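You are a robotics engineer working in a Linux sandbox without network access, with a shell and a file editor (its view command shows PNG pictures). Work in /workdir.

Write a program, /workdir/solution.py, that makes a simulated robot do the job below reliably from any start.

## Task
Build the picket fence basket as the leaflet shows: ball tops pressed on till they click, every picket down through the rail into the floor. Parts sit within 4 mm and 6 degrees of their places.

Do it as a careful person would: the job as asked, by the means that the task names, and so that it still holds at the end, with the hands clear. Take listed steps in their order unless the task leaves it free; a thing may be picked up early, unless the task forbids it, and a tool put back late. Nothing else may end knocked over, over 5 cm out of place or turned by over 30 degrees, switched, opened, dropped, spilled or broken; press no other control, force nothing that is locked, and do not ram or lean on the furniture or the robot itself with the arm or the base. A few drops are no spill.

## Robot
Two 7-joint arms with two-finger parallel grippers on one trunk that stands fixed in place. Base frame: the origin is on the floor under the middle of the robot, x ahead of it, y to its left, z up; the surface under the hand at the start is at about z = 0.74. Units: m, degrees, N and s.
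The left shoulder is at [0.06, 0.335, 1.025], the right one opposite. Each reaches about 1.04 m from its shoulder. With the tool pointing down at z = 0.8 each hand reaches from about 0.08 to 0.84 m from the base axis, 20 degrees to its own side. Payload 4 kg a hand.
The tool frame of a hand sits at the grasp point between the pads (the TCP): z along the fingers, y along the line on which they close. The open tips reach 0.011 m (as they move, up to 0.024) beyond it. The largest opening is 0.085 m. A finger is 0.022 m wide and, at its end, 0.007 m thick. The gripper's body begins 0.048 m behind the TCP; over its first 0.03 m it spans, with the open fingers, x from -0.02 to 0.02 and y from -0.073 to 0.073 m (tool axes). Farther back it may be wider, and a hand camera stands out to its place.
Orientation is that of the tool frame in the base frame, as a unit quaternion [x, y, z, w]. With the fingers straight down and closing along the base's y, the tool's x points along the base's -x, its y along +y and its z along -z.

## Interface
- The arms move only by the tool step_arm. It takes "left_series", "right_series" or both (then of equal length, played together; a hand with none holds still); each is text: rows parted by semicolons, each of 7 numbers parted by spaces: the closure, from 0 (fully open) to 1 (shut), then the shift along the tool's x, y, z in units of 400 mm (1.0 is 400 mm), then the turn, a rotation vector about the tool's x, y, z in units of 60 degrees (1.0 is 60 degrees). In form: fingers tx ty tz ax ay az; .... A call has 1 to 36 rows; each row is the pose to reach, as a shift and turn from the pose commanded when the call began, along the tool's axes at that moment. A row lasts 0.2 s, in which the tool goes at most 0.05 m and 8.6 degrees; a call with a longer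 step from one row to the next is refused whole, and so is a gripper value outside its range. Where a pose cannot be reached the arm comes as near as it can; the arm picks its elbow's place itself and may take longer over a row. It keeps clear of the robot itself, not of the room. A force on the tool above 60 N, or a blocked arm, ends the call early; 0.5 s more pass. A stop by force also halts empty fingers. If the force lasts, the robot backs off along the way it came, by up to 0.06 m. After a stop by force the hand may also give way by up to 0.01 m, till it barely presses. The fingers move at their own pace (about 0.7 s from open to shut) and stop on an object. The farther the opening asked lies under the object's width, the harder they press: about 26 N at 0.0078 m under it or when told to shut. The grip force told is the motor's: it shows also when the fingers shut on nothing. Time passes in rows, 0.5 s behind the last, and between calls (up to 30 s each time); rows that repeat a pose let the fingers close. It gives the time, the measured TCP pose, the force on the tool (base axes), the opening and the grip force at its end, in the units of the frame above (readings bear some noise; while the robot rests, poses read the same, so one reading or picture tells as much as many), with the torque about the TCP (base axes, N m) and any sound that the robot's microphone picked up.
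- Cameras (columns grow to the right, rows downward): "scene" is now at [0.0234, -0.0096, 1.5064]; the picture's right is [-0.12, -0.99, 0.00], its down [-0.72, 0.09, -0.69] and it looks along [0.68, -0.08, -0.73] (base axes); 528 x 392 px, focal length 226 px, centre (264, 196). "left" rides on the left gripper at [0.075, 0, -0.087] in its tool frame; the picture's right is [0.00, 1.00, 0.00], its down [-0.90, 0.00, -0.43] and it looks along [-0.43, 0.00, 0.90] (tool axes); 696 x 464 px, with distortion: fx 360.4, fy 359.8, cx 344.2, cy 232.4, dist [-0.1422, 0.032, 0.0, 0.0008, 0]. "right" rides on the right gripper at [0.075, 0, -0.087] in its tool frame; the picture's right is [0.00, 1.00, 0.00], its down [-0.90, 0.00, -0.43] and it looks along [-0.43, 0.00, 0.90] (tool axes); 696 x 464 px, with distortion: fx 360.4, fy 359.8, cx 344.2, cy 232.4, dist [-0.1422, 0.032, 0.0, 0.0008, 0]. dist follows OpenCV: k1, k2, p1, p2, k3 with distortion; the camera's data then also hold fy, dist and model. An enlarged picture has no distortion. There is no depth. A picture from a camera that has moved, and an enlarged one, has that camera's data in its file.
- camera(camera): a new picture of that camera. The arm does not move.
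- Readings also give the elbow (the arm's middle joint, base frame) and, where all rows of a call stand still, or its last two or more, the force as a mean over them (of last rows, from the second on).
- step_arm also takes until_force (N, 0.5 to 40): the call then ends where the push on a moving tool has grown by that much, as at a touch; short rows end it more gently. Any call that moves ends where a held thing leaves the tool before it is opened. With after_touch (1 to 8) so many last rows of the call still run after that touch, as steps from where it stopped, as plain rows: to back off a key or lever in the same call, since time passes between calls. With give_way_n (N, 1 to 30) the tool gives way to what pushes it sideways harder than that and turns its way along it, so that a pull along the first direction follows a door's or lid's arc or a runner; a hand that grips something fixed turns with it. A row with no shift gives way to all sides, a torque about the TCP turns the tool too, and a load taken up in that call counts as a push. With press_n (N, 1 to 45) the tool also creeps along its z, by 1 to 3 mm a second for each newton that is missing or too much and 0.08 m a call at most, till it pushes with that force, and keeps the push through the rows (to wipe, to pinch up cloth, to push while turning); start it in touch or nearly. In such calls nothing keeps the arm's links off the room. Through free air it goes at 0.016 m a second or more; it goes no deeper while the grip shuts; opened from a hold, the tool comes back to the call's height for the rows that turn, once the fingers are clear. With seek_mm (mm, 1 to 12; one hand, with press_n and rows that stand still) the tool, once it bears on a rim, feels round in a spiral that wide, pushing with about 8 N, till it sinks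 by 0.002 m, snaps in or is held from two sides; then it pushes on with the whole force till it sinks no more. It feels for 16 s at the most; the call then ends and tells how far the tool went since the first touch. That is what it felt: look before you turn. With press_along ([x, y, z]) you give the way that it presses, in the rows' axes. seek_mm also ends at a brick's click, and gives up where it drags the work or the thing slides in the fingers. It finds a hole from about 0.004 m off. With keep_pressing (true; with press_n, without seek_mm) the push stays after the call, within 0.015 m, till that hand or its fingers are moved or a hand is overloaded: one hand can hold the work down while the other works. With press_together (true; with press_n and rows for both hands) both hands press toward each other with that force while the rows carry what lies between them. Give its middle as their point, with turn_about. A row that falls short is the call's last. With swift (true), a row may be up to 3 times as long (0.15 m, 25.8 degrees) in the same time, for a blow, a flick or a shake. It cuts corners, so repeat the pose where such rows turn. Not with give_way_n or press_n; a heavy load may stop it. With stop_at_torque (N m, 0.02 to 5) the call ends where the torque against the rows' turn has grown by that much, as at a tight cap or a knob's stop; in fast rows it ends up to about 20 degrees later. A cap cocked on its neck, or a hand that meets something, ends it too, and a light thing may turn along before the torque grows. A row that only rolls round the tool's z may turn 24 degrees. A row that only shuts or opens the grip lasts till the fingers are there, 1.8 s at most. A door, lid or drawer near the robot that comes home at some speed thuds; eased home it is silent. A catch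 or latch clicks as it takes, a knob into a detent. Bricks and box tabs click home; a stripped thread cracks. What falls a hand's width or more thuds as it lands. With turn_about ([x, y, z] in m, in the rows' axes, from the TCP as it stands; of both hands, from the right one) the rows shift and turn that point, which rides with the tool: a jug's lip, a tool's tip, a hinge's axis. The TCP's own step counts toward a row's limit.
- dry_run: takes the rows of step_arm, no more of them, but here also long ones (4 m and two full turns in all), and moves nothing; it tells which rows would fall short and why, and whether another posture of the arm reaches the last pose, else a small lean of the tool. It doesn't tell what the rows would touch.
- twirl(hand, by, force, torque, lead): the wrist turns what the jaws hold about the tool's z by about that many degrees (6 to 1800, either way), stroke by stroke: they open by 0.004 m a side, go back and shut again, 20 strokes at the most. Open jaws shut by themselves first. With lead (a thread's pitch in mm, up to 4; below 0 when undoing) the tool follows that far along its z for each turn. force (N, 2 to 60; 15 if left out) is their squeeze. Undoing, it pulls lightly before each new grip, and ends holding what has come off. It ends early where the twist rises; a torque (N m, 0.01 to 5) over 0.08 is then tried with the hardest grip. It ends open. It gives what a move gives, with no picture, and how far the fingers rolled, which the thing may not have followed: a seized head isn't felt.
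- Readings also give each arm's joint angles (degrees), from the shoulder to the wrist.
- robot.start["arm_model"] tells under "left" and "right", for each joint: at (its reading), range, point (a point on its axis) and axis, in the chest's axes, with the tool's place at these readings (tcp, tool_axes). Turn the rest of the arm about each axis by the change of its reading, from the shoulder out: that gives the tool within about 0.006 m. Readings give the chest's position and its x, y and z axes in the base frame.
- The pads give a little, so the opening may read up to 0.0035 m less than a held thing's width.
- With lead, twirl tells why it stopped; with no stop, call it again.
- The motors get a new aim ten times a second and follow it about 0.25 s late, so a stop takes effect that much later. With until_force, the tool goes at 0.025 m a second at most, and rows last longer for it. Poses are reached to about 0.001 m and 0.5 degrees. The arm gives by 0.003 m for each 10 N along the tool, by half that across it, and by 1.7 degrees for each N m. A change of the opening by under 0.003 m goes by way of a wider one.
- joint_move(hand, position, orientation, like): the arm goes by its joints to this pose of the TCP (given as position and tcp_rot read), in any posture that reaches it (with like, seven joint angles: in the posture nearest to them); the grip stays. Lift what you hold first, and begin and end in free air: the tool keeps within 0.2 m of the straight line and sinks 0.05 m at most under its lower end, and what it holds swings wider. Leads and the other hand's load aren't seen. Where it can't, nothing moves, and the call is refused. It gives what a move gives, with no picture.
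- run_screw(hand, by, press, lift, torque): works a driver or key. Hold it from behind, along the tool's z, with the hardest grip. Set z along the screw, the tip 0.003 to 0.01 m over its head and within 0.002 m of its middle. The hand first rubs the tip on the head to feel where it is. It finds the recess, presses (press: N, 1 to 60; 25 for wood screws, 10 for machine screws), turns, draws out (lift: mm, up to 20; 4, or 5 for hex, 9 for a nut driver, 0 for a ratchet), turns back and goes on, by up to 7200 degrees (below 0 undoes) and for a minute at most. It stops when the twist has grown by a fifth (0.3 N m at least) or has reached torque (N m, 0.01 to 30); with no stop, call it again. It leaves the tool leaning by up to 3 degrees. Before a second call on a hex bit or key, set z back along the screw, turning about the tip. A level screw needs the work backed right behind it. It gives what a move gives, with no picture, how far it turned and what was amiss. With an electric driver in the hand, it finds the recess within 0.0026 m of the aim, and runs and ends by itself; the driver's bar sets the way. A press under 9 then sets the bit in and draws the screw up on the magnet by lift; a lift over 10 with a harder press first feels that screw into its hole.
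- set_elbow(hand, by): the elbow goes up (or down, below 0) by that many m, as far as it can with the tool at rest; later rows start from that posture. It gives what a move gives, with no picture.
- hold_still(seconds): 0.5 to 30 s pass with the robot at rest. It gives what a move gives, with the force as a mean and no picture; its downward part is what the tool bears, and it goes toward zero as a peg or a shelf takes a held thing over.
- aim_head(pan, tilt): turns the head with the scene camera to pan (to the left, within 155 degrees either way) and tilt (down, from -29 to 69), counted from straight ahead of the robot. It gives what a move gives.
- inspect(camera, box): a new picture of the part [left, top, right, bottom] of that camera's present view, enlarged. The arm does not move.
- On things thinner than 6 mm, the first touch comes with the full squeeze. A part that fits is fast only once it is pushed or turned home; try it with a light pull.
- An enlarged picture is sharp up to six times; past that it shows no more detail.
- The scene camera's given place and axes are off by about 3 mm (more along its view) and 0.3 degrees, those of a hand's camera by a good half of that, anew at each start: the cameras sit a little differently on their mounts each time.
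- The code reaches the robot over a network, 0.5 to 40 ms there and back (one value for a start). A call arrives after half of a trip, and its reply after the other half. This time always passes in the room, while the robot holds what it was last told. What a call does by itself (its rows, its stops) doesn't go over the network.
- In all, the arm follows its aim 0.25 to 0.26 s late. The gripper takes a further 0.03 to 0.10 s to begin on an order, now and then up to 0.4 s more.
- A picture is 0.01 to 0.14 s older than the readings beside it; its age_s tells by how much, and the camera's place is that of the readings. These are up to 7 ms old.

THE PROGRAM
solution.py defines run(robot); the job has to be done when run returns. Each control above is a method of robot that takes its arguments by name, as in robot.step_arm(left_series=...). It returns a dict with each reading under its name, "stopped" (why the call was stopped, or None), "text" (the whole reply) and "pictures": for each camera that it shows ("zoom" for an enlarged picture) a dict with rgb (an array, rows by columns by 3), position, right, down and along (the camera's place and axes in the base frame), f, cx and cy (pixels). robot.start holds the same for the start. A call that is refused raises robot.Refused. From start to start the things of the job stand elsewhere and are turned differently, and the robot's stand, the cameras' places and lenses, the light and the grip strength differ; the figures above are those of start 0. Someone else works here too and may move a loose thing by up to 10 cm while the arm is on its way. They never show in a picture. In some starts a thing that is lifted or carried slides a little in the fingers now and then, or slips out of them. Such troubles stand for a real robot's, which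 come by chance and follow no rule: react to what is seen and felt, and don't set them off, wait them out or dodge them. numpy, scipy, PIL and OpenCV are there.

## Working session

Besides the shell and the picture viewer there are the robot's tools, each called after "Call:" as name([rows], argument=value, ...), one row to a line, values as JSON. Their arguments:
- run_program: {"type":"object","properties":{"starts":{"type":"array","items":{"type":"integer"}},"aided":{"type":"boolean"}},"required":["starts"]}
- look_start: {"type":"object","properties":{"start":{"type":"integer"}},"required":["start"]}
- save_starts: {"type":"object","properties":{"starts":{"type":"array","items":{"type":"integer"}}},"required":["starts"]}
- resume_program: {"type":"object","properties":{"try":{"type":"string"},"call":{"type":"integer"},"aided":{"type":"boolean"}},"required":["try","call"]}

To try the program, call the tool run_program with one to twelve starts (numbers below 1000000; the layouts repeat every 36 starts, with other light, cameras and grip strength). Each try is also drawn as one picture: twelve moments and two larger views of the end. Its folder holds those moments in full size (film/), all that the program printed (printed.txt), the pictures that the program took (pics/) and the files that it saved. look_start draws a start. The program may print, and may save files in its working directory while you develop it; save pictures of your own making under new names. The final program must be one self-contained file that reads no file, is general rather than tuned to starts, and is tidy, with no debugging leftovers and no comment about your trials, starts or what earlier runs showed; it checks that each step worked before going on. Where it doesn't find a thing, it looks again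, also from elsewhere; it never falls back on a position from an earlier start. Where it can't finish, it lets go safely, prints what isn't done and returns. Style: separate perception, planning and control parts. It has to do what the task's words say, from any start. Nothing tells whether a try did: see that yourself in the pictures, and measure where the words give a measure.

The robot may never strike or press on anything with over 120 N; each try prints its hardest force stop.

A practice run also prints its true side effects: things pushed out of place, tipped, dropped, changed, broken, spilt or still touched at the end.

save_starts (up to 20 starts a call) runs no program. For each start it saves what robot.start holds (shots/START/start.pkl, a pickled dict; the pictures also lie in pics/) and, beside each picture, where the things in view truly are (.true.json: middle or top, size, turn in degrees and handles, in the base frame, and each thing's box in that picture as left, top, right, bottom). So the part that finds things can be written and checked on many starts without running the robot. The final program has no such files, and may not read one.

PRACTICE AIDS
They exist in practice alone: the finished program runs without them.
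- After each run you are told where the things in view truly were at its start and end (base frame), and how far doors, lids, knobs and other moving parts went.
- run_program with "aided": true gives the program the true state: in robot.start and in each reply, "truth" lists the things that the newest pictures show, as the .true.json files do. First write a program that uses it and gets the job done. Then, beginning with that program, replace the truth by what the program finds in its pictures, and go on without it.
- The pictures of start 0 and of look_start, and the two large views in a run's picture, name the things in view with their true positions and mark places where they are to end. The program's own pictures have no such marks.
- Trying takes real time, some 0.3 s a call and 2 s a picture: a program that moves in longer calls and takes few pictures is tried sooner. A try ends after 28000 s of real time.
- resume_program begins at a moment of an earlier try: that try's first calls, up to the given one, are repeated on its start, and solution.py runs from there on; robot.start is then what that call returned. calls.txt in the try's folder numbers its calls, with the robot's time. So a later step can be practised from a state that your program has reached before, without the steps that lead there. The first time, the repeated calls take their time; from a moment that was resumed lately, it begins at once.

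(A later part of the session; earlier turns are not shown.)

```bash
cd /workdir && cp solution.py /tmp/sol_031.py && rm -rf /tmp/src_031 && cp -r src /tmp/src_031 && python dev/ends.py 031; cat dev/ends.py
```

```text
import sys,glob,cv2,numpy as np
ds=sorted(glob.glob('/workdir/runs/%s_start*'%sys.argv[1]),key=lambda d:int(d.split('start')[1]))
ims=[]
for d in ds:
    f=sorted(glob.glob(d+'/pics/*_zoom.png'),key=lambda f:int(f.split('/')[-1].split('_')[0]))[-1]
    im=cv2.resize(cv2.imread(f),(480,356),interpolation=cv2.INTER_AREA)
    cv2.putText(im,d.split('start')[1],(4,22),0,.8,(0,255,0),2); ims.append(im)
while len(ims)%4: ims.append(0*ims[0])
cv2.imwrite('/workdir/dev/ends_%s.png'%sys.argv[1],np.vstack([np.hstack(ims[i:i+4]) for i in range(0,len(ims),4)]))
```

View /workdir/dev/ends_031.png

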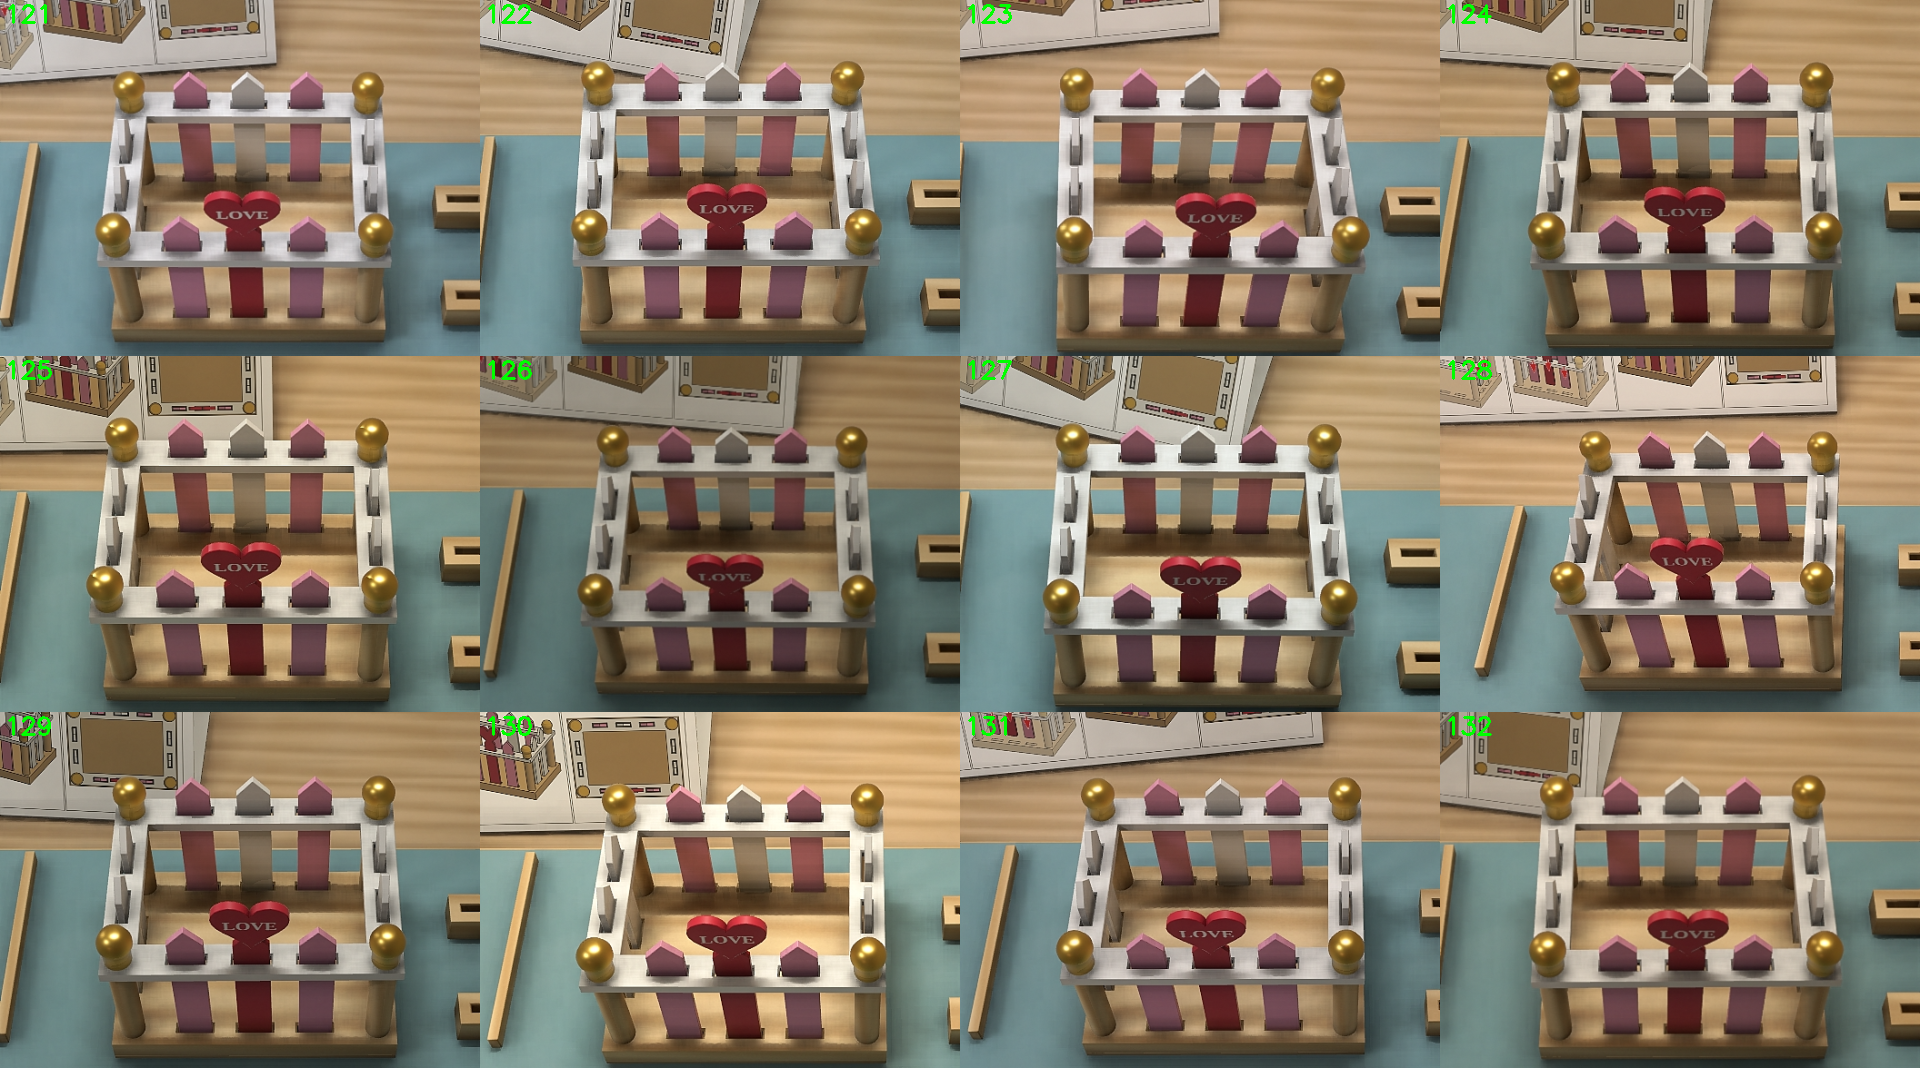

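Call:
run_program(starts=[133,134,135,136,137,138,139,140,141,142,143,144])

```text
start 133: the program ran to its end; ended at 681 s after 319 calls; force stops 0; side effects: none; picture: runs/032_start133/film.png
truly, at the start (base frame, m): fence rail middle [0.52, 0.28, 0.77], turned -90.0 degrees; fence post middle [0.36, 0.361, 0.813], turned -90.0 degrees; fence post middle [0.36, 0.307, 0.813], turned -90.0 degrees; fence post middle [0.36, 0.253, 0.813], turned -90.0 degrees; fence post middle [0.36, 0.199, 0.813], turned -90.0 degrees; fence picket middle [0.452, -0.195, 0.822], turned -90.0 degrees; heart picket middle [0.541, -0.195, 0.836], turned -90.0 degrees; fence picket middle [0.362, -0.14, 0.822], turned -90.0 degrees; fence picket middle [0.452, -0.14, 0.822], turned -90.0 degrees; fence picket middle [0.542, -0.14, 0.822], turned -90.0 degrees; fence picket middle [0.542, -0.305, 0.822], turned -90.0 degrees; fence picket middle [0.362, -0.25, 0.822], turned -90.0 degrees; fence picket middle [0.452, -0.25, 0.822], turned -90.0 degrees; fence picket middle [0.542, -0.25, 0.822], turned -90.0 degrees; fence picket middle [0.362, -0.195, 0.822], turned -90.0 degrees; ball top middle [0.326, 0.058, 0.767], turned 167.0 degrees
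truly, at the end (base frame, m): fence rail middle [0.499, 0.03, 0.858], turned -90.0 degrees; fence post middle [0.564, 0.118, 0.815], turned -104.0 degrees; fence post middle [0.435, -0.057, 0.815], turned -120.0 degrees; fence post middle [0.436, 0.119, 0.815], turned -104.0 degrees; fence post middle [0.563, -0.058, 0.815], turned -88.0 degrees; fence picket middle [0.436, 0.074, 0.826], turned -90.0 degrees; heart picket middle [0.435, 0.03, 0.84], turned -90.0 degrees; fence picket middle [0.564, 0.074, 0.826], turned -90.0 degrees; fence picket middle [0.563, -0.012, 0.826], turned -90.0 degrees; fence picket middle [0.479, -0.057, 0.826], turned 180.0 degrees; fence picket middle [0.435, -0.013, 0.826], turned -90.0 degrees; fence picket middle [0.564, 0.03, 0.826], turned -90.0 degrees; fence picket middle [0.478, 0.118, 0.826], turned 0.0 degrees; fence picket middle [0.52, -0.057, 0.826], turned 0.0 degrees; fence picket middle [0.521, 0.118, 0.826], turned 180.0 degrees; ball top middle [0.563, -0.057, 0.877], turned -163.0 degrees

start 134: the program ran to its end; ended at 738 s after 316 calls; force stops 0; side effects: none; picture: runs/032_start134/film.png
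truly, at the start (base frame, m): fence rail middle [0.57, 0.18, 0.77], turned -90.0 degrees; fence post middle [0.41, 0.261, 0.813], turned -90.0 degrees; fence post middle [0.41, 0.207, 0.813], turned -90.0 degrees; fence post middle [0.41, 0.153, 0.813], turned -90.0 degrees; fence post middle [0.41, 0.099, 0.813], turned -90.0 degrees; fence picket middle [0.502, -0.295, 0.822], turned -90.0 degrees; heart picket middle [0.591, -0.295, 0.836], turned -90.0 degrees; fence picket middle [0.412, -0.24, 0.822], turned -90.0 degrees; fence picket middle [0.502, -0.24, 0.822], turned -90.0 degrees; fence picket middle [0.592, -0.24, 0.822], turned -90.0 degrees; fence picket middle [0.592, -0.405, 0.822], turned -90.0 degrees; fence picket middle [0.412, -0.35, 0.822], turned -90.0 degrees; fence picket middle [0.502, -0.35, 0.822], turned -90.0 degrees; fence picket middle [0.592, -0.35, 0.822], turned -90.0 degrees; fence picket middle [0.412, -0.295, 0.822], turned -90.0 degrees; ball top middle [0.354, 0.062, 0.767], turned 121.0 degrees
truly, at the end (base frame, m): fence rail middle [0.551, -0.07, 0.858], turned -90.0 degrees; fence post middle [0.487, 0.018, 0.815], turned -105.0 degrees; fence post middle [0.615, 0.018, 0.815], turned -90.0 degrees; fence post middle [0.486, -0.158, 0.815], turned -105.0 degrees; fence post middle [0.614, -0.158, 0.815], turned -75.0 degrees; fence picket middle [0.487, -0.027, 0.826], turned -90.0 degrees; heart picket middle [0.487, -0.07, 0.84], turned -90.0 degrees; fence picket middle [0.615, -0.027, 0.826], turned -90.0 degrees; fence picket middle [0.615, -0.113, 0.826], turned -90.0 degrees; fence picket middle [0.53, -0.158, 0.826], turned 0.0 degrees; fence picket middle [0.486, -0.112, 0.826], turned -90.0 degrees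; fence picket middle [0.53, 0.018, 0.826], turned 0.0 degrees; fence picket middle [0.572, 0.018, 0.826], turned 0.0 degrees; fence picket middle [0.572, -0.158, 0.826], turned 0.0 degrees; fence picket middle [0.615, -0.07, 0.826], turned -90.0 degrees; ball top middle [0.615, 0.018, 0.877], turned 151.0 degrees

start 135: the program ran to its end; ended at 734 s after 321 calls; force stops 0; side effects: none; picture: runs/032_start135/film.png
truly, at the start (base frame, m): fence rail middle [0.47, 0.38, 0.77], turned -90.0 degrees; fence post middle [0.31, 0.461, 0.813], turned -90.0 degrees; fence post middle [0.31, 0.407, 0.813], turned -90.0 degrees; fence post middle [0.31, 0.353, 0.813], turned -90.0 degrees; fence post middle [0.31, 0.299, 0.813], turned -90.0 degrees; fence picket middle [0.402, -0.095, 0.822], turned -90.0 degrees; heart picket middle [0.491, -0.095, 0.836], turned -90.0 degrees; fence picket middle [0.312, -0.04, 0.822], turned -90.0 degrees; fence picket middle [0.402, -0.04, 0.822], turned -90.0 degrees; fence picket middle [0.492, -0.04, 0.822], turned -90.0 degrees; fence picket middle [0.492, -0.205, 0.822], turned -90.0 degrees; fence picket middle [0.312, -0.15, 0.822], turned -90.0 degrees; fence picket middle [0.402, -0.15, 0.822], turned -90.0 degrees; fence picket middle [0.492, -0.15, 0.822], turned -90.0 degrees; fence picket middle [0.312, -0.095, 0.822], turned -90.0 degrees; ball top middle [0.565, 0.007, 0.767], turned 116.0 degrees
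truly, at the end (base frame, m): fence rail middle [0.45, 0.13, 0.858], turned -90.0 degrees; fence post middle [0.514, 0.042, 0.815], turned -150.0 degrees; fence post middle [0.514, 0.218, 0.815], turned -120.0 degrees; fence post middle [0.386, 0.219, 0.815], turned -105.0 degrees; fence post middle [0.386, 0.042, 0.815], turned -105.0 degrees; fence picket middle [0.386, 0.173, 0.826], turned -90.0 degrees; heart picket middle [0.386, 0.13, 0.84], turned -90.0 degrees; fence picket middle [0.514, 0.173, 0.826], turned -90.0 degrees; fence picket middle [0.514, 0.087, 0.826], turned -90.0 degrees; fence picket middle [0.471, 0.043, 0.826], turned -180.0 degrees; fence picket middle [0.386, 0.087, 0.826], turned -90.0 degrees; fence picket middle [0.43, 0.219, 0.826], turned 0.0 degrees; fence picket middle [0.471, 0.219, 0.826], turned 0.0 degrees; fence picket middle [0.429, 0.043, 0.826], turned -180.0 degrees; fence picket middle [0.514, 0.131, 0.826], turned -90.0 degrees; ball top middle [0.514, 0.042, 0.877], turned 117.0 degrees

start 136: the program ran to its end; ended at 723 s after 317 calls; force stops 0; side effects: none; picture: runs/032_start136/film.png
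truly, at the start (base frame, m): fence rail middle [0.52, 0.33, 0.77], turned -90.0 degrees; fence post middle [0.36, 0.411, 0.813], turned -90.0 degrees; fence post middle [0.36, 0.357, 0.813], turned -90.0 degrees; fence post middle [0.36, 0.303, 0.813], turned -90.0 degrees; fence post middle [0.36, 0.249, 0.813], turned -90.0 degrees; fence picket middle [0.452, -0.145, 0.822], turned -90.0 degrees; heart picket middle [0.541, -0.145, 0.836], turned -90.0 degrees; fence picket middle [0.362, -0.09, 0.822], turned -90.0 degrees; fence picket middle [0.452, -0.09, 0.822], turned -90.0 degrees; fence picket middle [0.542, -0.09, 0.822], turned -90.0 degrees; fence picket middle [0.542, -0.255, 0.822], turned -90.0 degrees; fence picket middle [0.362, -0.2, 0.822], turned -90.0 degrees; fence picket middle [0.452, -0.2, 0.822], turned -90.0 degrees; fence picket middle [0.542, -0.2, 0.822], turned -90.0 degrees; fence picket middle [0.362, -0.145, 0.822], turned -90.0 degrees; ball top middle [0.306, 0.116, 0.767], turned 18.0 degrees
truly, at the end (base frame, m): fence rail middle [0.499, 0.08, 0.858], turned -90.0 degrees; fence post middle [0.436, 0.168, 0.815], turned -120.0 degrees; fence post middle [0.564, 0.168, 0.815], turned -105.0 degrees; fence post middle [0.564, -0.008, 0.815], turned -105.0 degrees; fence post middle [0.436, -0.008, 0.815], turned -105.0 degrees; fence picket middle [0.435, 0.123, 0.826], turned -90.0 degrees; heart picket middle [0.436, 0.08, 0.84], turned -90.0 degrees; fence picket middle [0.563, 0.123, 0.826], turned -90.0 degrees; fence picket middle [0.563, 0.037, 0.826], turned -90.0 degrees; fence picket middle [0.52, -0.008, 0.826], turned -180.0 degrees; fence picket middle [0.435, 0.037, 0.826], turned -90.0 degrees; fence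 picket middle [0.563, 0.079, 0.826], turned -90.0 degrees; fence picket middle [0.478, 0.168, 0.826], turned 0.0 degrees; fence picket middle [0.478, -0.008, 0.826], turned 0.0 degrees; fence picket middle [0.521, 0.167, 0.826], turned 180.0 degrees; ball top middle [0.564, -0.008, 0.877], turned 48.0 degrees

start 137: the program ran to its end; ended at 884 s after 376 calls; force stops 0; side effects: none; picture: runs/032_start137/film.png
truly, at the start (base frame, m): fence rail middle [0.52, 0.28, 0.77], turned -90.0 degrees; fence post middle [0.36, 0.361, 0.813], turned -90.0 degrees; fence post middle [0.36, 0.307, 0.813], turned -90.0 degrees; fence post middle [0.36, 0.253, 0.813], turned -90.0 degrees; fence post middle [0.36, 0.199, 0.813], turned -90.0 degrees; fence picket middle [0.452, -0.195, 0.822], turned -90.0 degrees; heart picket middle [0.541, -0.195, 0.836], turned -90.0 degrees; fence picket middle [0.362, -0.14, 0.822], turned -90.0 degrees; fence picket middle [0.452, -0.14, 0.822], turned -90.0 degrees; fence picket middle [0.542, -0.14, 0.822], turned -90.0 degrees; fence picket middle [0.542, -0.305, 0.822], turned -90.0 degrees; fence picket middle [0.362, -0.25, 0.822], turned -90.0 degrees; fence picket middle [0.452, -0.25, 0.822], turned -90.0 degrees; fence picket middle [0.542, -0.25, 0.822], turned -90.0 degrees; fence picket middle [0.362, -0.195, 0.822], turned -90.0 degrees; ball top middle [0.393, 0.486, 0.751], turned -172.0 degrees
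truly, at the end (base frame, m): fence rail middle [0.5, 0.03, 0.858], turned -90.0 degrees; fence post middle [0.564, 0.118, 0.815], turned -105.0 degrees; fence post middle [0.436, -0.058, 0.815], turned -120.0 degrees; fence post middle [0.436, 0.118, 0.815], turned -105.0 degrees; fence post middle [0.564, -0.058, 0.815], turned -90.0 degrees; fence picket middle [0.436, 0.073, 0.826], turned -90.0 degrees; heart picket middle [0.436, 0.03, 0.84], turned -90.0 degrees; fence picket middle [0.564, 0.074, 0.826], turned -90.0 degrees; fence picket middle [0.564, -0.012, 0.826], turned -90.0 degrees; fence picket middle [0.48, -0.058, 0.826], turned -180.0 degrees; fence picket middle [0.436, -0.013, 0.826], turned -90.0 degrees; fence picket middle [0.564, 0.03, 0.826], turned -90.0 degrees; fence picket middle [0.479, 0.118, 0.826], turned 0.0 degrees; fence picket middle [0.521, -0.058, 0.826], turned 0.0 degrees; fence picket middle [0.521, 0.118, 0.826], turned -180.0 degrees; ball top middle [0.564, 0.118, 0.877], turned -165.0 degrees
Setback: the white picket slipped out of the fingers.

start 138: the program ran to its end; ended at 622 s after 278 calls; force stops 0; side effects: none; picture: runs/032_start138/film.png
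truly, at the start (base frame, m): fence rail middle [0.62, 0.33, 0.77], turned -90.0 degrees; fence post middle [0.46, 0.411, 0.813], turned -90.0 degrees; fence post middle [0.46, 0.357, 0.813], turned -90.0 degrees; fence post middle [0.46, 0.303, 0.813], turned -90.0 degrees; fence post middle [0.46, 0.249, 0.813], turned -90.0 degrees; fence picket middle [0.552, -0.145, 0.822], turned -90.0 degrees; heart picket middle [0.641, -0.145, 0.836], turned -90.0 degrees; fence picket middle [0.462, -0.09, 0.822], turned -90.0 degrees; fence picket middle [0.552, -0.09, 0.822], turned -90.0 degrees; fence picket middle [0.642, -0.09, 0.822], turned -90.0 degrees; fence picket middle [0.642, -0.255, 0.822], turned -90.0 degrees; fence picket middle [0.462, -0.2, 0.822], turned -90.0 degrees; fence picket middle [0.552, -0.2, 0.822], turned -90.0 degrees; fence picket middle [0.642, -0.2, 0.822], turned -90.0 degrees; fence picket middle [0.462, -0.145, 0.822], turned -90.0 degrees; ball top middle [0.415, 0.344, 0.767], turned -23.0 degrees
truly, at the end (base frame, m): fence rail middle [0.6, 0.08, 0.858], turned -90.0 degrees; fence post middle [0.536, 0.168, 0.815], turned -120.0 degrees; fence post middle [0.536, -0.008, 0.815], turned -120.0 degrees; fence post middle [0.664, 0.169, 0.815], turned -90.0 degrees; fence post middle [0.665, -0.007, 0.815], turned -90.0 degrees; fence picket middle [0.664, 0.124, 0.826], turned -90.0 degrees; heart picket middle [0.536, 0.08, 0.84], turned -90.0 degrees; fence picket middle [0.536, 0.124, 0.826], turned -90.0 degrees; fence picket middle [0.664, 0.038, 0.826], turned -90.0 degrees; fence picket middle [0.58, -0.008, 0.826], turned -180.0 degrees; fence picket middle [0.537, 0.037, 0.826], turned -90.0 degrees; fence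 picket middle [0.664, 0.081, 0.826], turned -90.0 degrees; fence picket middle [0.62, 0.169, 0.826], turned 0.0 degrees; fence picket middle [0.621, -0.007, 0.826], turned -180.0 degrees; fence picket middle [0.579, 0.169, 0.826], turned -180.0 degrees; ball top middle [0.665, -0.007, 0.877], turned -9.0 degrees

start 139: the program ran to its end; ended at 1138 s after 508 calls; force stops 0; side effects: none; picture: runs/032_start139/film.png
truly, at the start (base frame, m): fence rail middle [0.57, 0.18, 0.77], turned -90.0 degrees; fence post middle [0.41, 0.261, 0.813], turned -90.0 degrees; fence post middle [0.41, 0.207, 0.813], turned -90.0 degrees; fence post middle [0.41, 0.153, 0.813], turned -90.0 degrees; fence post middle [0.41, 0.099, 0.813], turned -90.0 degrees; fence picket middle [0.502, -0.295, 0.822], turned -90.0 degrees; heart picket middle [0.591, -0.295, 0.836], turned -90.0 degrees; fence picket middle [0.412, -0.24, 0.822], turned -90.0 degrees; fence picket middle [0.502, -0.24, 0.822], turned -90.0 degrees; fence picket middle [0.592, -0.24, 0.822], turned -90.0 degrees; fence picket middle [0.592, -0.405, 0.822], turned -90.0 degrees; fence picket middle [0.412, -0.35, 0.822], turned -90.0 degrees; fence picket middle [0.502, -0.35, 0.822], turned -90.0 degrees; fence picket middle [0.592, -0.35, 0.822], turned -90.0 degrees; fence picket middle [0.412, -0.295, 0.822], turned -90.0 degrees; ball top middle [0.753, -0.123, 0.751], turned -117.0 degrees
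truly, at the end (base frame, m): fence rail middle [0.55, -0.07, 0.858], turned -90.0 degrees; fence post middle [0.486, 0.018, 0.815], turned -104.0 degrees; fence post middle [0.614, 0.017, 0.815], turned -75.0 degrees; fence post middle [0.485, -0.158, 0.815], turned -105.0 degrees; fence post middle [0.613, -0.159, 0.815], turned -75.0 degrees; fence picket middle [0.486, -0.026, 0.826], turned -90.0 degrees; heart picket middle [0.485, -0.07, 0.84], turned -90.0 degrees; fence picket middle [0.613, -0.028, 0.826], turned -90.0 degrees; fence picket middle [0.614, -0.114, 0.826], turned -90.0 degrees; fence picket middle [0.528, -0.158, 0.826], turned 0.0 degrees; fence picket middle [0.485, -0.113, 0.826], turned -90.0 degrees; fence picket middle [0.529, 0.018, 0.826], turned 0.0 degrees; fence picket middle [0.571, 0.018, 0.826], turned 0.0 degrees; fence picket middle [0.57, -0.158, 0.826], turned 0.0 degrees; fence picket middle [0.613, -0.071, 0.826], turned -90.0 degrees; ball top middle [0.485, -0.158, 0.877], turned 150.0 degrees
Setback: the white picket slipped out of the fingers.
Setback: the white picket slipped out of the fingers.
Setback: the white picket slipped out of the fingers.
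Setback: the white picket slid in the fingers.

start 140: the program ran to its end; ended at 732 s after 335 calls; force stops 0; side effects: none; picture: runs/032_start140/film.png
truly, at the start (base frame, m): fence rail middle [0.62, 0.33, 0.77], turned -90.0 degrees; fence post middle [0.46, 0.411, 0.813], turned -90.0 degrees; fence post middle [0.46, 0.357, 0.813], turned -90.0 degrees; fence post middle [0.46, 0.303, 0.813], turned -90.0 degrees; fence post middle [0.46, 0.249, 0.813], turned -90.0 degrees; fence picket middle [0.552, -0.145, 0.822], turned -90.0 degrees; heart picket middle [0.641, -0.145, 0.836], turned -90.0 degrees; fence picket middle [0.462, -0.09, 0.822], turned -90.0 degrees; fence picket middle [0.552, -0.09, 0.822], turned -90.0 degrees; fence picket middle [0.642, -0.09, 0.822], turned -90.0 degrees; fence picket middle [0.642, -0.255, 0.822], turned -90.0 degrees; fence picket middle [0.462, -0.2, 0.822], turned -90.0 degrees; fence picket middle [0.552, -0.2, 0.822], turned -90.0 degrees; fence picket middle [0.642, -0.2, 0.822], turned -90.0 degrees; fence picket middle [0.462, -0.145, 0.822], turned -90.0 degrees; ball top middle [0.382, 0.295, 0.755], turned -99.0 degrees
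truly, at the end (base frame, m): fence rail middle [0.6, 0.08, 0.858], turned -90.0 degrees; fence post middle [0.537, 0.168, 0.815], turned -120.0 degrees; fence post middle [0.536, -0.008, 0.815], turned -120.0 degrees; fence post middle [0.664, 0.168, 0.815], turned -90.0 degrees; fence post middle [0.664, -0.008, 0.815], turned -90.0 degrees; fence picket middle [0.665, 0.122, 0.826], turned -90.0 degrees; heart picket middle [0.536, 0.08, 0.84], turned -90.0 degrees; fence picket middle [0.537, 0.123, 0.826], turned -90.0 degrees; fence picket middle [0.664, 0.036, 0.826], turned -90.0 degrees; fence picket middle [0.579, -0.008, 0.826], turned 180.0 degrees; fence picket middle [0.536, 0.037, 0.826], turned -90.0 degrees; fence picket middle [0.664, 0.079, 0.826], turned -90.0 degrees; fence picket middle [0.622, 0.167, 0.826], turned 0.0 degrees; fence picket middle [0.621, -0.008, 0.826], turned 180.0 degrees; fence picket middle [0.58, 0.167, 0.826], turned -180.0 degrees; ball top middle [0.537, 0.168, 0.877], turned -101.0 degrees
Setback: the white picket slid in the fingers.

start 141: the program ran to its end; ended at 755 s after 323 calls; force stops 0; side effects: none; picture: runs/032_start141/film.png
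truly, at the start (base frame, m): fence rail middle [0.52, 0.28, 0.77], turned -90.0 degrees; fence post middle [0.36, 0.361, 0.813], turned -90.0 degrees; fence post middle [0.36, 0.307, 0.813], turned -90.0 degrees; fence post middle [0.36, 0.253, 0.813], turned -90.0 degrees; fence post middle [0.36, 0.199, 0.813], turned -90.0 degrees; fence picket middle [0.452, -0.195, 0.822], turned -90.0 degrees; heart picket middle [0.541, -0.195, 0.836], turned -90.0 degrees; fence picket middle [0.362, -0.14, 0.822], turned -90.0 degrees; fence picket middle [0.452, -0.14, 0.822], turned -90.0 degrees; fence picket middle [0.542, -0.14, 0.822], turned -90.0 degrees; fence picket middle [0.542, -0.305, 0.822], turned -90.0 degrees; fence picket middle [0.362, -0.25, 0.822], turned -90.0 degrees; fence picket middle [0.452, -0.25, 0.822], turned -90.0 degrees; fence picket middle [0.542, -0.25, 0.822], turned -90.0 degrees; fence picket middle [0.362, -0.195, 0.822], turned -90.0 degrees; ball top middle [0.304, -0.044, 0.767], turned 39.0 degrees
truly, at the end (base frame, m): fence rail middle [0.5, 0.031, 0.858], turned -90.0 degrees; fence post middle [0.564, 0.118, 0.815], turned -104.0 degrees; fence post middle [0.436, -0.058, 0.815], turned -120.0 degrees; fence post middle [0.436, 0.119, 0.815], turned -106.0 degrees; fence post middle [0.564, -0.058, 0.815], turned -90.0 degrees; fence picket middle [0.436, 0.074, 0.826], turned -90.0 degrees; heart picket middle [0.436, 0.03, 0.84], turned -90.0 degrees; fence picket middle [0.564, 0.074, 0.826], turned -90.0 degrees; fence picket middle [0.564, -0.012, 0.826], turned -90.0 degrees; fence picket middle [0.479, -0.058, 0.826], turned -180.0 degrees; fence picket middle [0.436, -0.013, 0.826], turned -90.0 degrees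; fence picket middle [0.564, 0.03, 0.826], turned -90.0 degrees; fence picket middle [0.479, 0.119, 0.826], turned 0.0 degrees; fence picket middle [0.521, -0.058, 0.826], turned 0.0 degrees; fence picket middle [0.521, 0.118, 0.826], turned -180.0 degrees; ball top middle [0.564, 0.118, 0.877], turned 85.0 degrees

start 142: the program ran to its end; ended at 664 s after 303 calls; force stops 0; side effects: none; picture: runs/032_start142/film.png
truly, at the start (base frame, m): fence rail middle [0.47, 0.28, 0.77], turned -90.0 degrees; fence post middle [0.31, 0.361, 0.813], turned -90.0 degrees; fence post middle [0.31, 0.307, 0.813], turned -90.0 degrees; fence post middle [0.31, 0.253, 0.813], turned -90.0 degrees; fence post middle [0.31, 0.199, 0.813], turned -90.0 degrees; fence picket middle [0.402, -0.195, 0.822], turned -90.0 degrees; heart picket middle [0.491, -0.195, 0.836], turned -90.0 degrees; fence picket middle [0.312, -0.14, 0.822], turned -90.0 degrees; fence picket middle [0.402, -0.14, 0.822], turned -90.0 degrees; fence picket middle [0.492, -0.14, 0.822], turned -90.0 degrees; fence picket middle [0.492, -0.305, 0.822], turned -90.0 degrees; fence picket middle [0.312, -0.25, 0.822], turned -90.0 degrees; fence picket middle [0.402, -0.25, 0.822], turned -90.0 degrees; fence picket middle [0.492, -0.25, 0.822], turned -90.0 degrees; fence picket middle [0.312, -0.195, 0.822], turned -90.0 degrees; ball top middle [0.261, 0.119, 0.767], turned -66.0 degrees
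truly, at the end (base frame, m): fence rail middle [0.45, 0.03, 0.858], turned -90.0 degrees; fence post middle [0.386, 0.118, 0.815], turned -121.0 degrees; fence post middle [0.386, -0.058, 0.815], turned -120.0 degrees; fence post middle [0.514, 0.118, 0.815], turned -76.0 degrees; fence post middle [0.514, -0.058, 0.815], turned -90.0 degrees; fence picket middle [0.515, -0.013, 0.826], turned -90.0 degrees; heart picket middle [0.386, 0.029, 0.84], turned -90.0 degrees; fence picket middle [0.386, 0.072, 0.826], turned -90.0 degrees; fence picket middle [0.514, 0.074, 0.826], turned -90.0 degrees; fence picket middle [0.429, -0.058, 0.826], turned -180.0 degrees; fence picket middle [0.386, -0.014, 0.826], turned -90.0 degrees; fence picket middle [0.429, 0.118, 0.826], turned -180.0 degrees; fence picket middle [0.514, 0.031, 0.826], turned -90.0 degrees; fence picket middle [0.472, -0.058, 0.826], turned 0.0 degrees; fence picket middle [0.47, 0.118, 0.826], turned -180.0 degrees; ball top middle [0.514, -0.058, 0.877], turned -22.0 degrees

start 143: the program ran to its end; ended at 678 s after 295 calls; force stops 0; side effects: none; picture: runs/032_start143/film.png
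truly, at the start (base frame, m): fence rail middle [0.52, 0.33, 0.77], turned -90.0 degrees; fence post middle [0.36, 0.411, 0.813], turned -90.0 degrees; fence post middle [0.36, 0.357, 0.813], turned -90.0 degrees; fence post middle [0.36, 0.303, 0.813], turned -90.0 degrees; fence post middle [0.36, 0.249, 0.813], turned -90.0 degrees; fence picket middle [0.452, -0.145, 0.822], turned -90.0 degrees; heart picket middle [0.541, -0.145, 0.836], turned -90.0 degrees; fence picket middle [0.362, -0.09, 0.822], turned -90.0 degrees; fence picket middle [0.452, -0.09, 0.822], turned -90.0 degrees; fence picket middle [0.542, -0.09, 0.822], turned -90.0 degrees; fence picket middle [0.542, -0.255, 0.822], turned -90.0 degrees; fence picket middle [0.362, -0.2, 0.822], turned -90.0 degrees; fence picket middle [0.452, -0.2, 0.822], turned -90.0 degrees; fence picket middle [0.542, -0.2, 0.822], turned -90.0 degrees; fence picket middle [0.362, -0.145, 0.822], turned -90.0 degrees; ball top middle [0.325, 0.062, 0.767], turned 40.0 degrees
truly, at the end (base frame, m): fence rail middle [0.5, 0.08, 0.858], turned -90.0 degrees; fence post middle [0.436, -0.008, 0.815], turned -135.0 degrees; fence post middle [0.564, 0.168, 0.815], turned -104.0 degrees; fence post middle [0.564, -0.008, 0.815], turned -105.0 degrees; fence post middle [0.436, 0.168, 0.815], turned -91.0 degrees; fence picket middle [0.436, 0.123, 0.826], turned -90.0 degrees; heart picket middle [0.436, 0.08, 0.84], turned -90.0 degrees; fence picket middle [0.564, 0.124, 0.826], turned -90.0 degrees; fence picket middle [0.564, 0.037, 0.826], turned -90.0 degrees; fence picket middle [0.521, -0.008, 0.826], turned -180.0 degrees; fence picket middle [0.436, 0.038, 0.826], turned -90.0 degrees; fence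 picket middle [0.479, 0.168, 0.826], turned -180.0 degrees; fence picket middle [0.564, 0.08, 0.826], turned -90.0 degrees; fence picket middle [0.479, -0.008, 0.826], turned 0.0 degrees; fence picket middle [0.521, 0.168, 0.826], turned -180.0 degrees; ball top middle [0.564, -0.008, 0.877], turned 71.0 degrees

start 144: the program ran to its end; ended at 938 s after 418 calls; force stops 0; side effects: none; picture: runs/032_start144/film.png
truly, at the start (base frame, m): fence rail middle [0.62, 0.23, 0.77], turned -90.0 degrees; fence post middle [0.46, 0.311, 0.813], turned -90.0 degrees; fence post middle [0.46, 0.257, 0.813], turned -90.0 degrees; fence post middle [0.46, 0.203, 0.813], turned -90.0 degrees; fence post middle [0.46, 0.149, 0.813], turned -90.0 degrees; fence picket middle [0.552, -0.245, 0.822], turned -90.0 degrees; heart picket middle [0.641, -0.245, 0.836], turned -90.0 degrees; fence picket middle [0.462, -0.19, 0.822], turned -90.0 degrees; fence picket middle [0.552, -0.19, 0.822], turned -90.0 degrees; fence picket middle [0.642, -0.19, 0.822], turned -90.0 degrees; fence picket middle [0.642, -0.355, 0.822], turned -90.0 degrees; fence picket middle [0.462, -0.3, 0.822], turned -90.0 degrees; fence picket middle [0.552, -0.3, 0.822], turned -90.0 degrees; fence picket middle [0.642, -0.3, 0.822], turned -90.0 degrees; fence picket middle [0.462, -0.245, 0.822], turned -90.0 degrees; ball top middle [0.59, -0.226, 0.767], turned 97.0 degrees
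truly, at the end (base frame, m): fence rail middle [0.6, -0.02, 0.858], turned -90.0 degrees; fence post middle [0.664, -0.108, 0.815], turned -92.0 degrees; fence post middle [0.664, 0.068, 0.815], turned -89.0 degrees; fence post middle [0.536, -0.108, 0.815], turned -105.0 degrees; fence post middle [0.536, 0.068, 0.815], turned -90.0 degrees; fence picket middle [0.536, 0.023, 0.826], turned -90.0 degrees; heart picket middle [0.536, -0.02, 0.84], turned -90.0 degrees; fence picket middle [0.664, -0.063, 0.826], turned -90.0 degrees; fence picket middle [0.664, 0.023, 0.826], turned -90.0 degrees; fence picket middle [0.579, -0.108, 0.826], turned 0.0 degrees; fence picket middle [0.536, -0.063, 0.826], turned -90.0 degrees; fence picket middle [0.664, -0.02, 0.826], turned -90.0 degrees; fence picket middle [0.579, 0.068, 0.826], turned 0.0 degrees; fence picket middle [0.621, -0.108, 0.826], turned 0.0 degrees; fence picket middle [0.621, 0.068, 0.826], turned 180.0 degrees; ball top middle [0.536, -0.108, 0.877], turned 143.0 degrees
Setback: the rail slipped out of the fingers.
Setback: the white picket slid in the fingers.
Setback: the pink picket slid in the fingers.
```

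```bash
cd /workdir && python dev/ends.py 032
```

```text
(no output)
```

View /workdir/dev/ends_032.png

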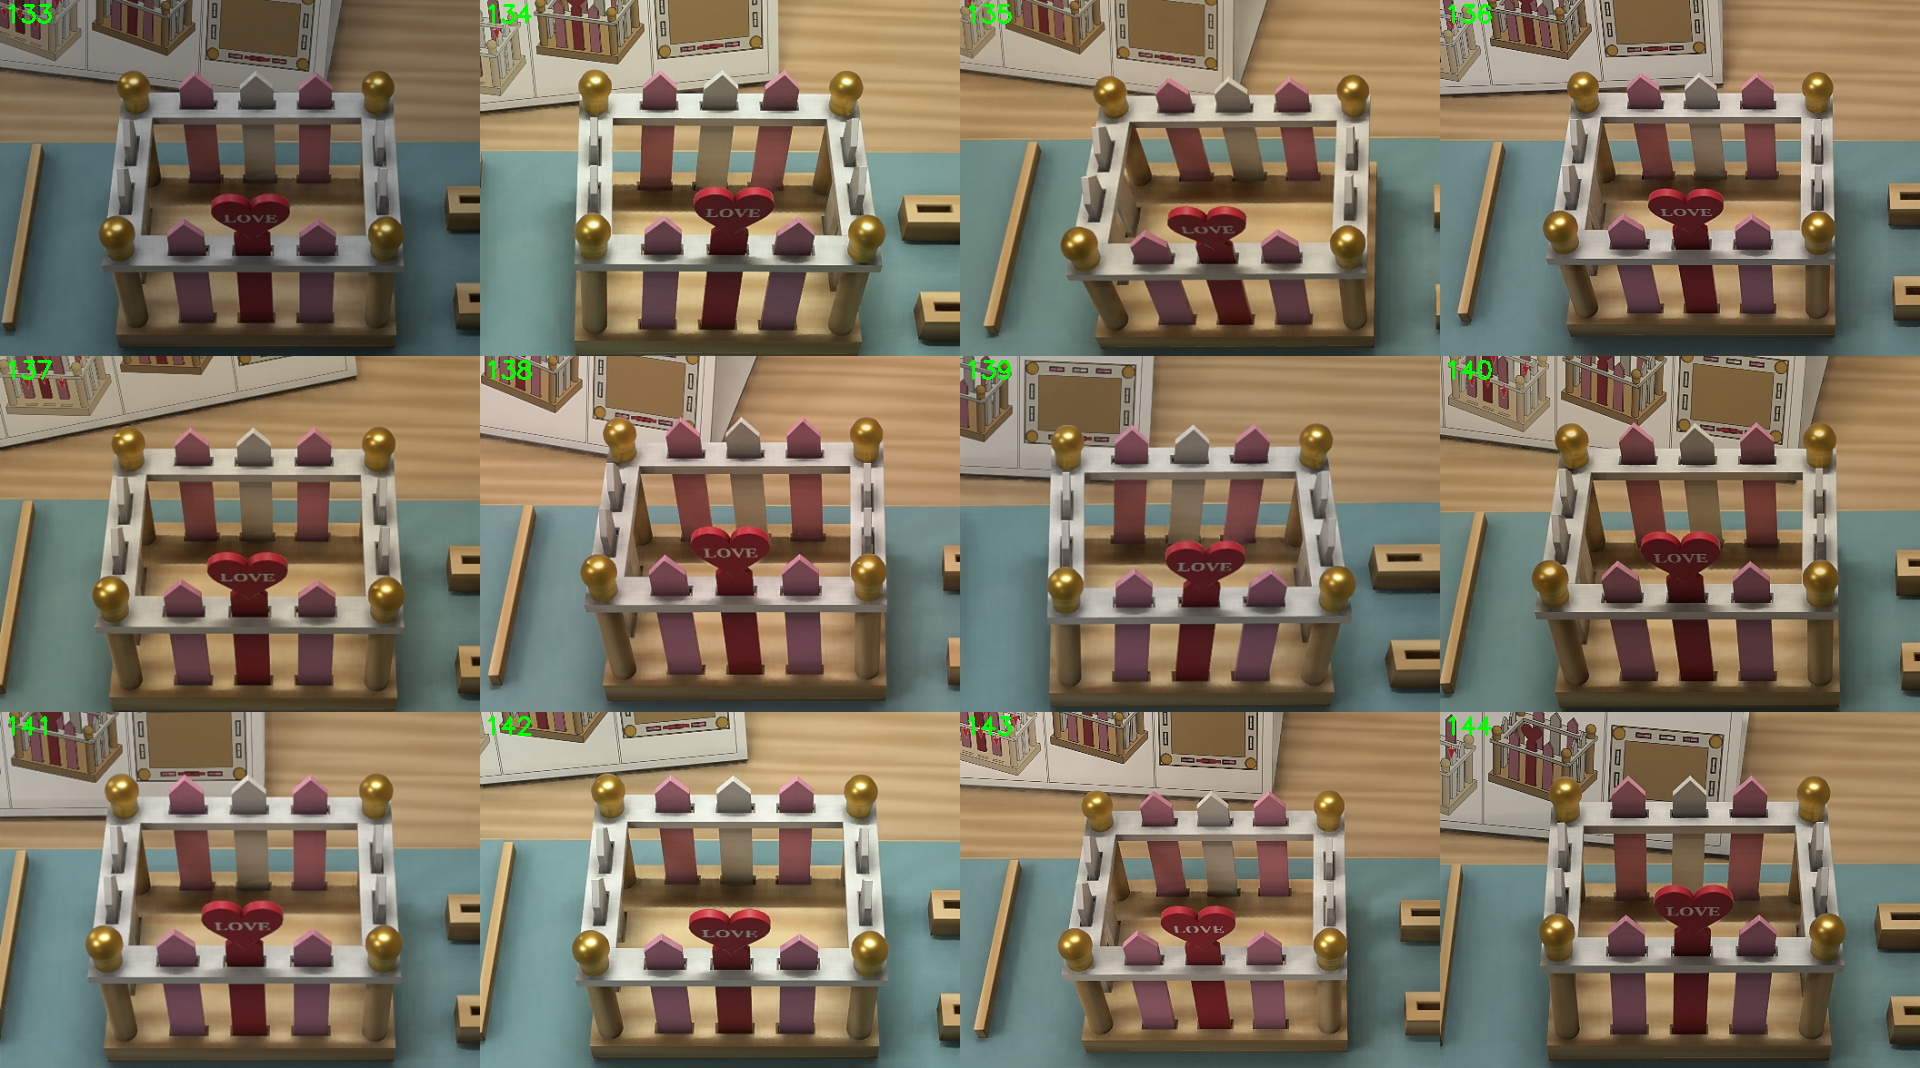

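View /workdir/runs/032_start139/film.png

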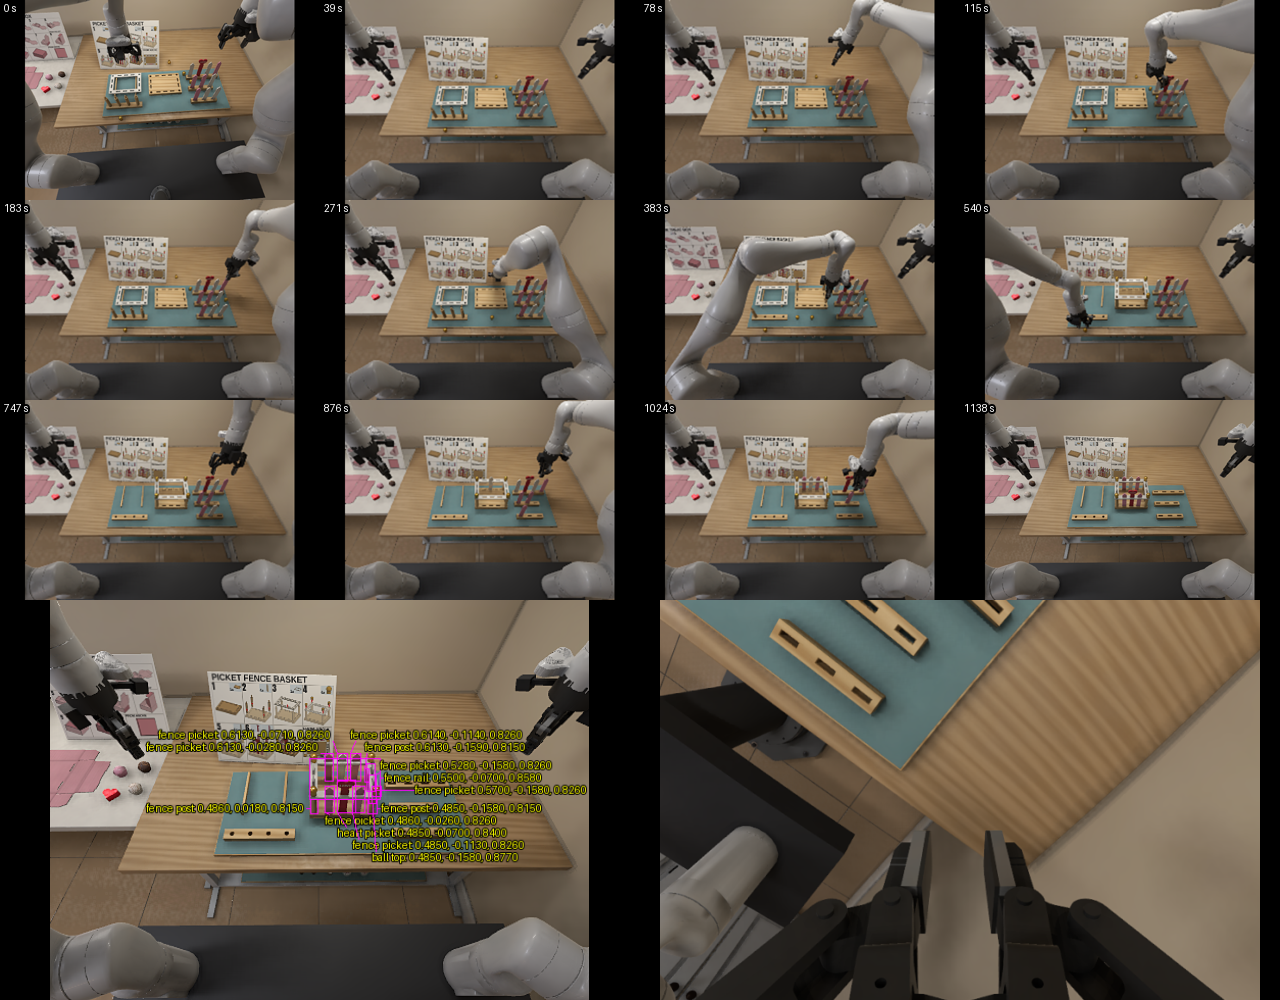

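```bash
cd /workdir && cmp solution.py runs/032_start144/solution.py && cmp solution.py runs/031_start121/solution.py && echo "same file as tested"; python -m py_compile solution.py && grep -nE "^(import|from) " solution.py; grep -niE "truth|pickle|imwrite|\.save|[^_a-z]open\(|TODO|debug|trial|start [0-9]" solution.py; echo "-- setbacks"; cat runs/03[12]_*/printed.txt | sort | uniq -c; echo "tries with any:" $(grep -l Setback runs/03[12]_*/printed.txt | wc -l); echo "-- ball clicks in last logged run (last field = clicks heard)"; grep -h "^PUT.*ball" runs/030_*/log.txt | awk '{print $NF}' | sort | uniq -c; sed -n 1,22p solution.py
```

```text
same file as tested
12:import itertools
13:from collections import defaultdict
14:from contextlib import suppress
15:from dataclasses import dataclass, replace
16:from functools import cache, cached_property, partial
18:import cv2
19:import numpy as np
20:from scipy import ndimage
21:from scipy.optimize import least_squares
22:from scipy.spatial import ConvexHull, KDTree
23:from scipy.spatial.transform import Rotation
467:        def residuals(trial):
468:            misses = np.concatenate([match.misses(nudge(start, free @ trial)) for match in matches])
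469:            return np.concatenate([tempered(misses, reach / 4), trial])
674:            state = least_squares(lambda trial: np.r_[tempered(misses(trial), scale), trial], state, method="lm",
-- setbacks
      3 Setback: the pink picket slid in the fingers.
      1 Setback: the pink picket slipped out of the fingers.
      1 Setback: the rail slipped out of the fingers.
      3 Setback: the white picket slid in the fingers.
      5 Setback: the white picket slipped out of the fingers.
tries with any: 7
-- ball clicks in last logged run (last field = clicks heard)
     48 1
"""Builds the picket fence basket in the leaflet's order: posts, rail, ball tops, pickets.

Parts of this file:
  kit and geometry   the shapes of the kit and small pose helpers
  perception         finds the tray and the parts in pictures
  planning           reach, collisions, grasps and paths
  control            moves the hands and takes the pictures
  job                the leaflet's steps, each with its check

Lengths are in metres and angles in degrees. A pose is a 4 x 4 matrix in the base frame.
"""
import itertools
from collections import defaultdict
from contextlib import suppress
from dataclasses import dataclass, replace
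from functools import cache, cached_property, partial

import cv2
import numpy as np
from scipy import ndimage
from scipy.optimize import least_squares
from scipy.spatial import ConvexHull, KDTree
```

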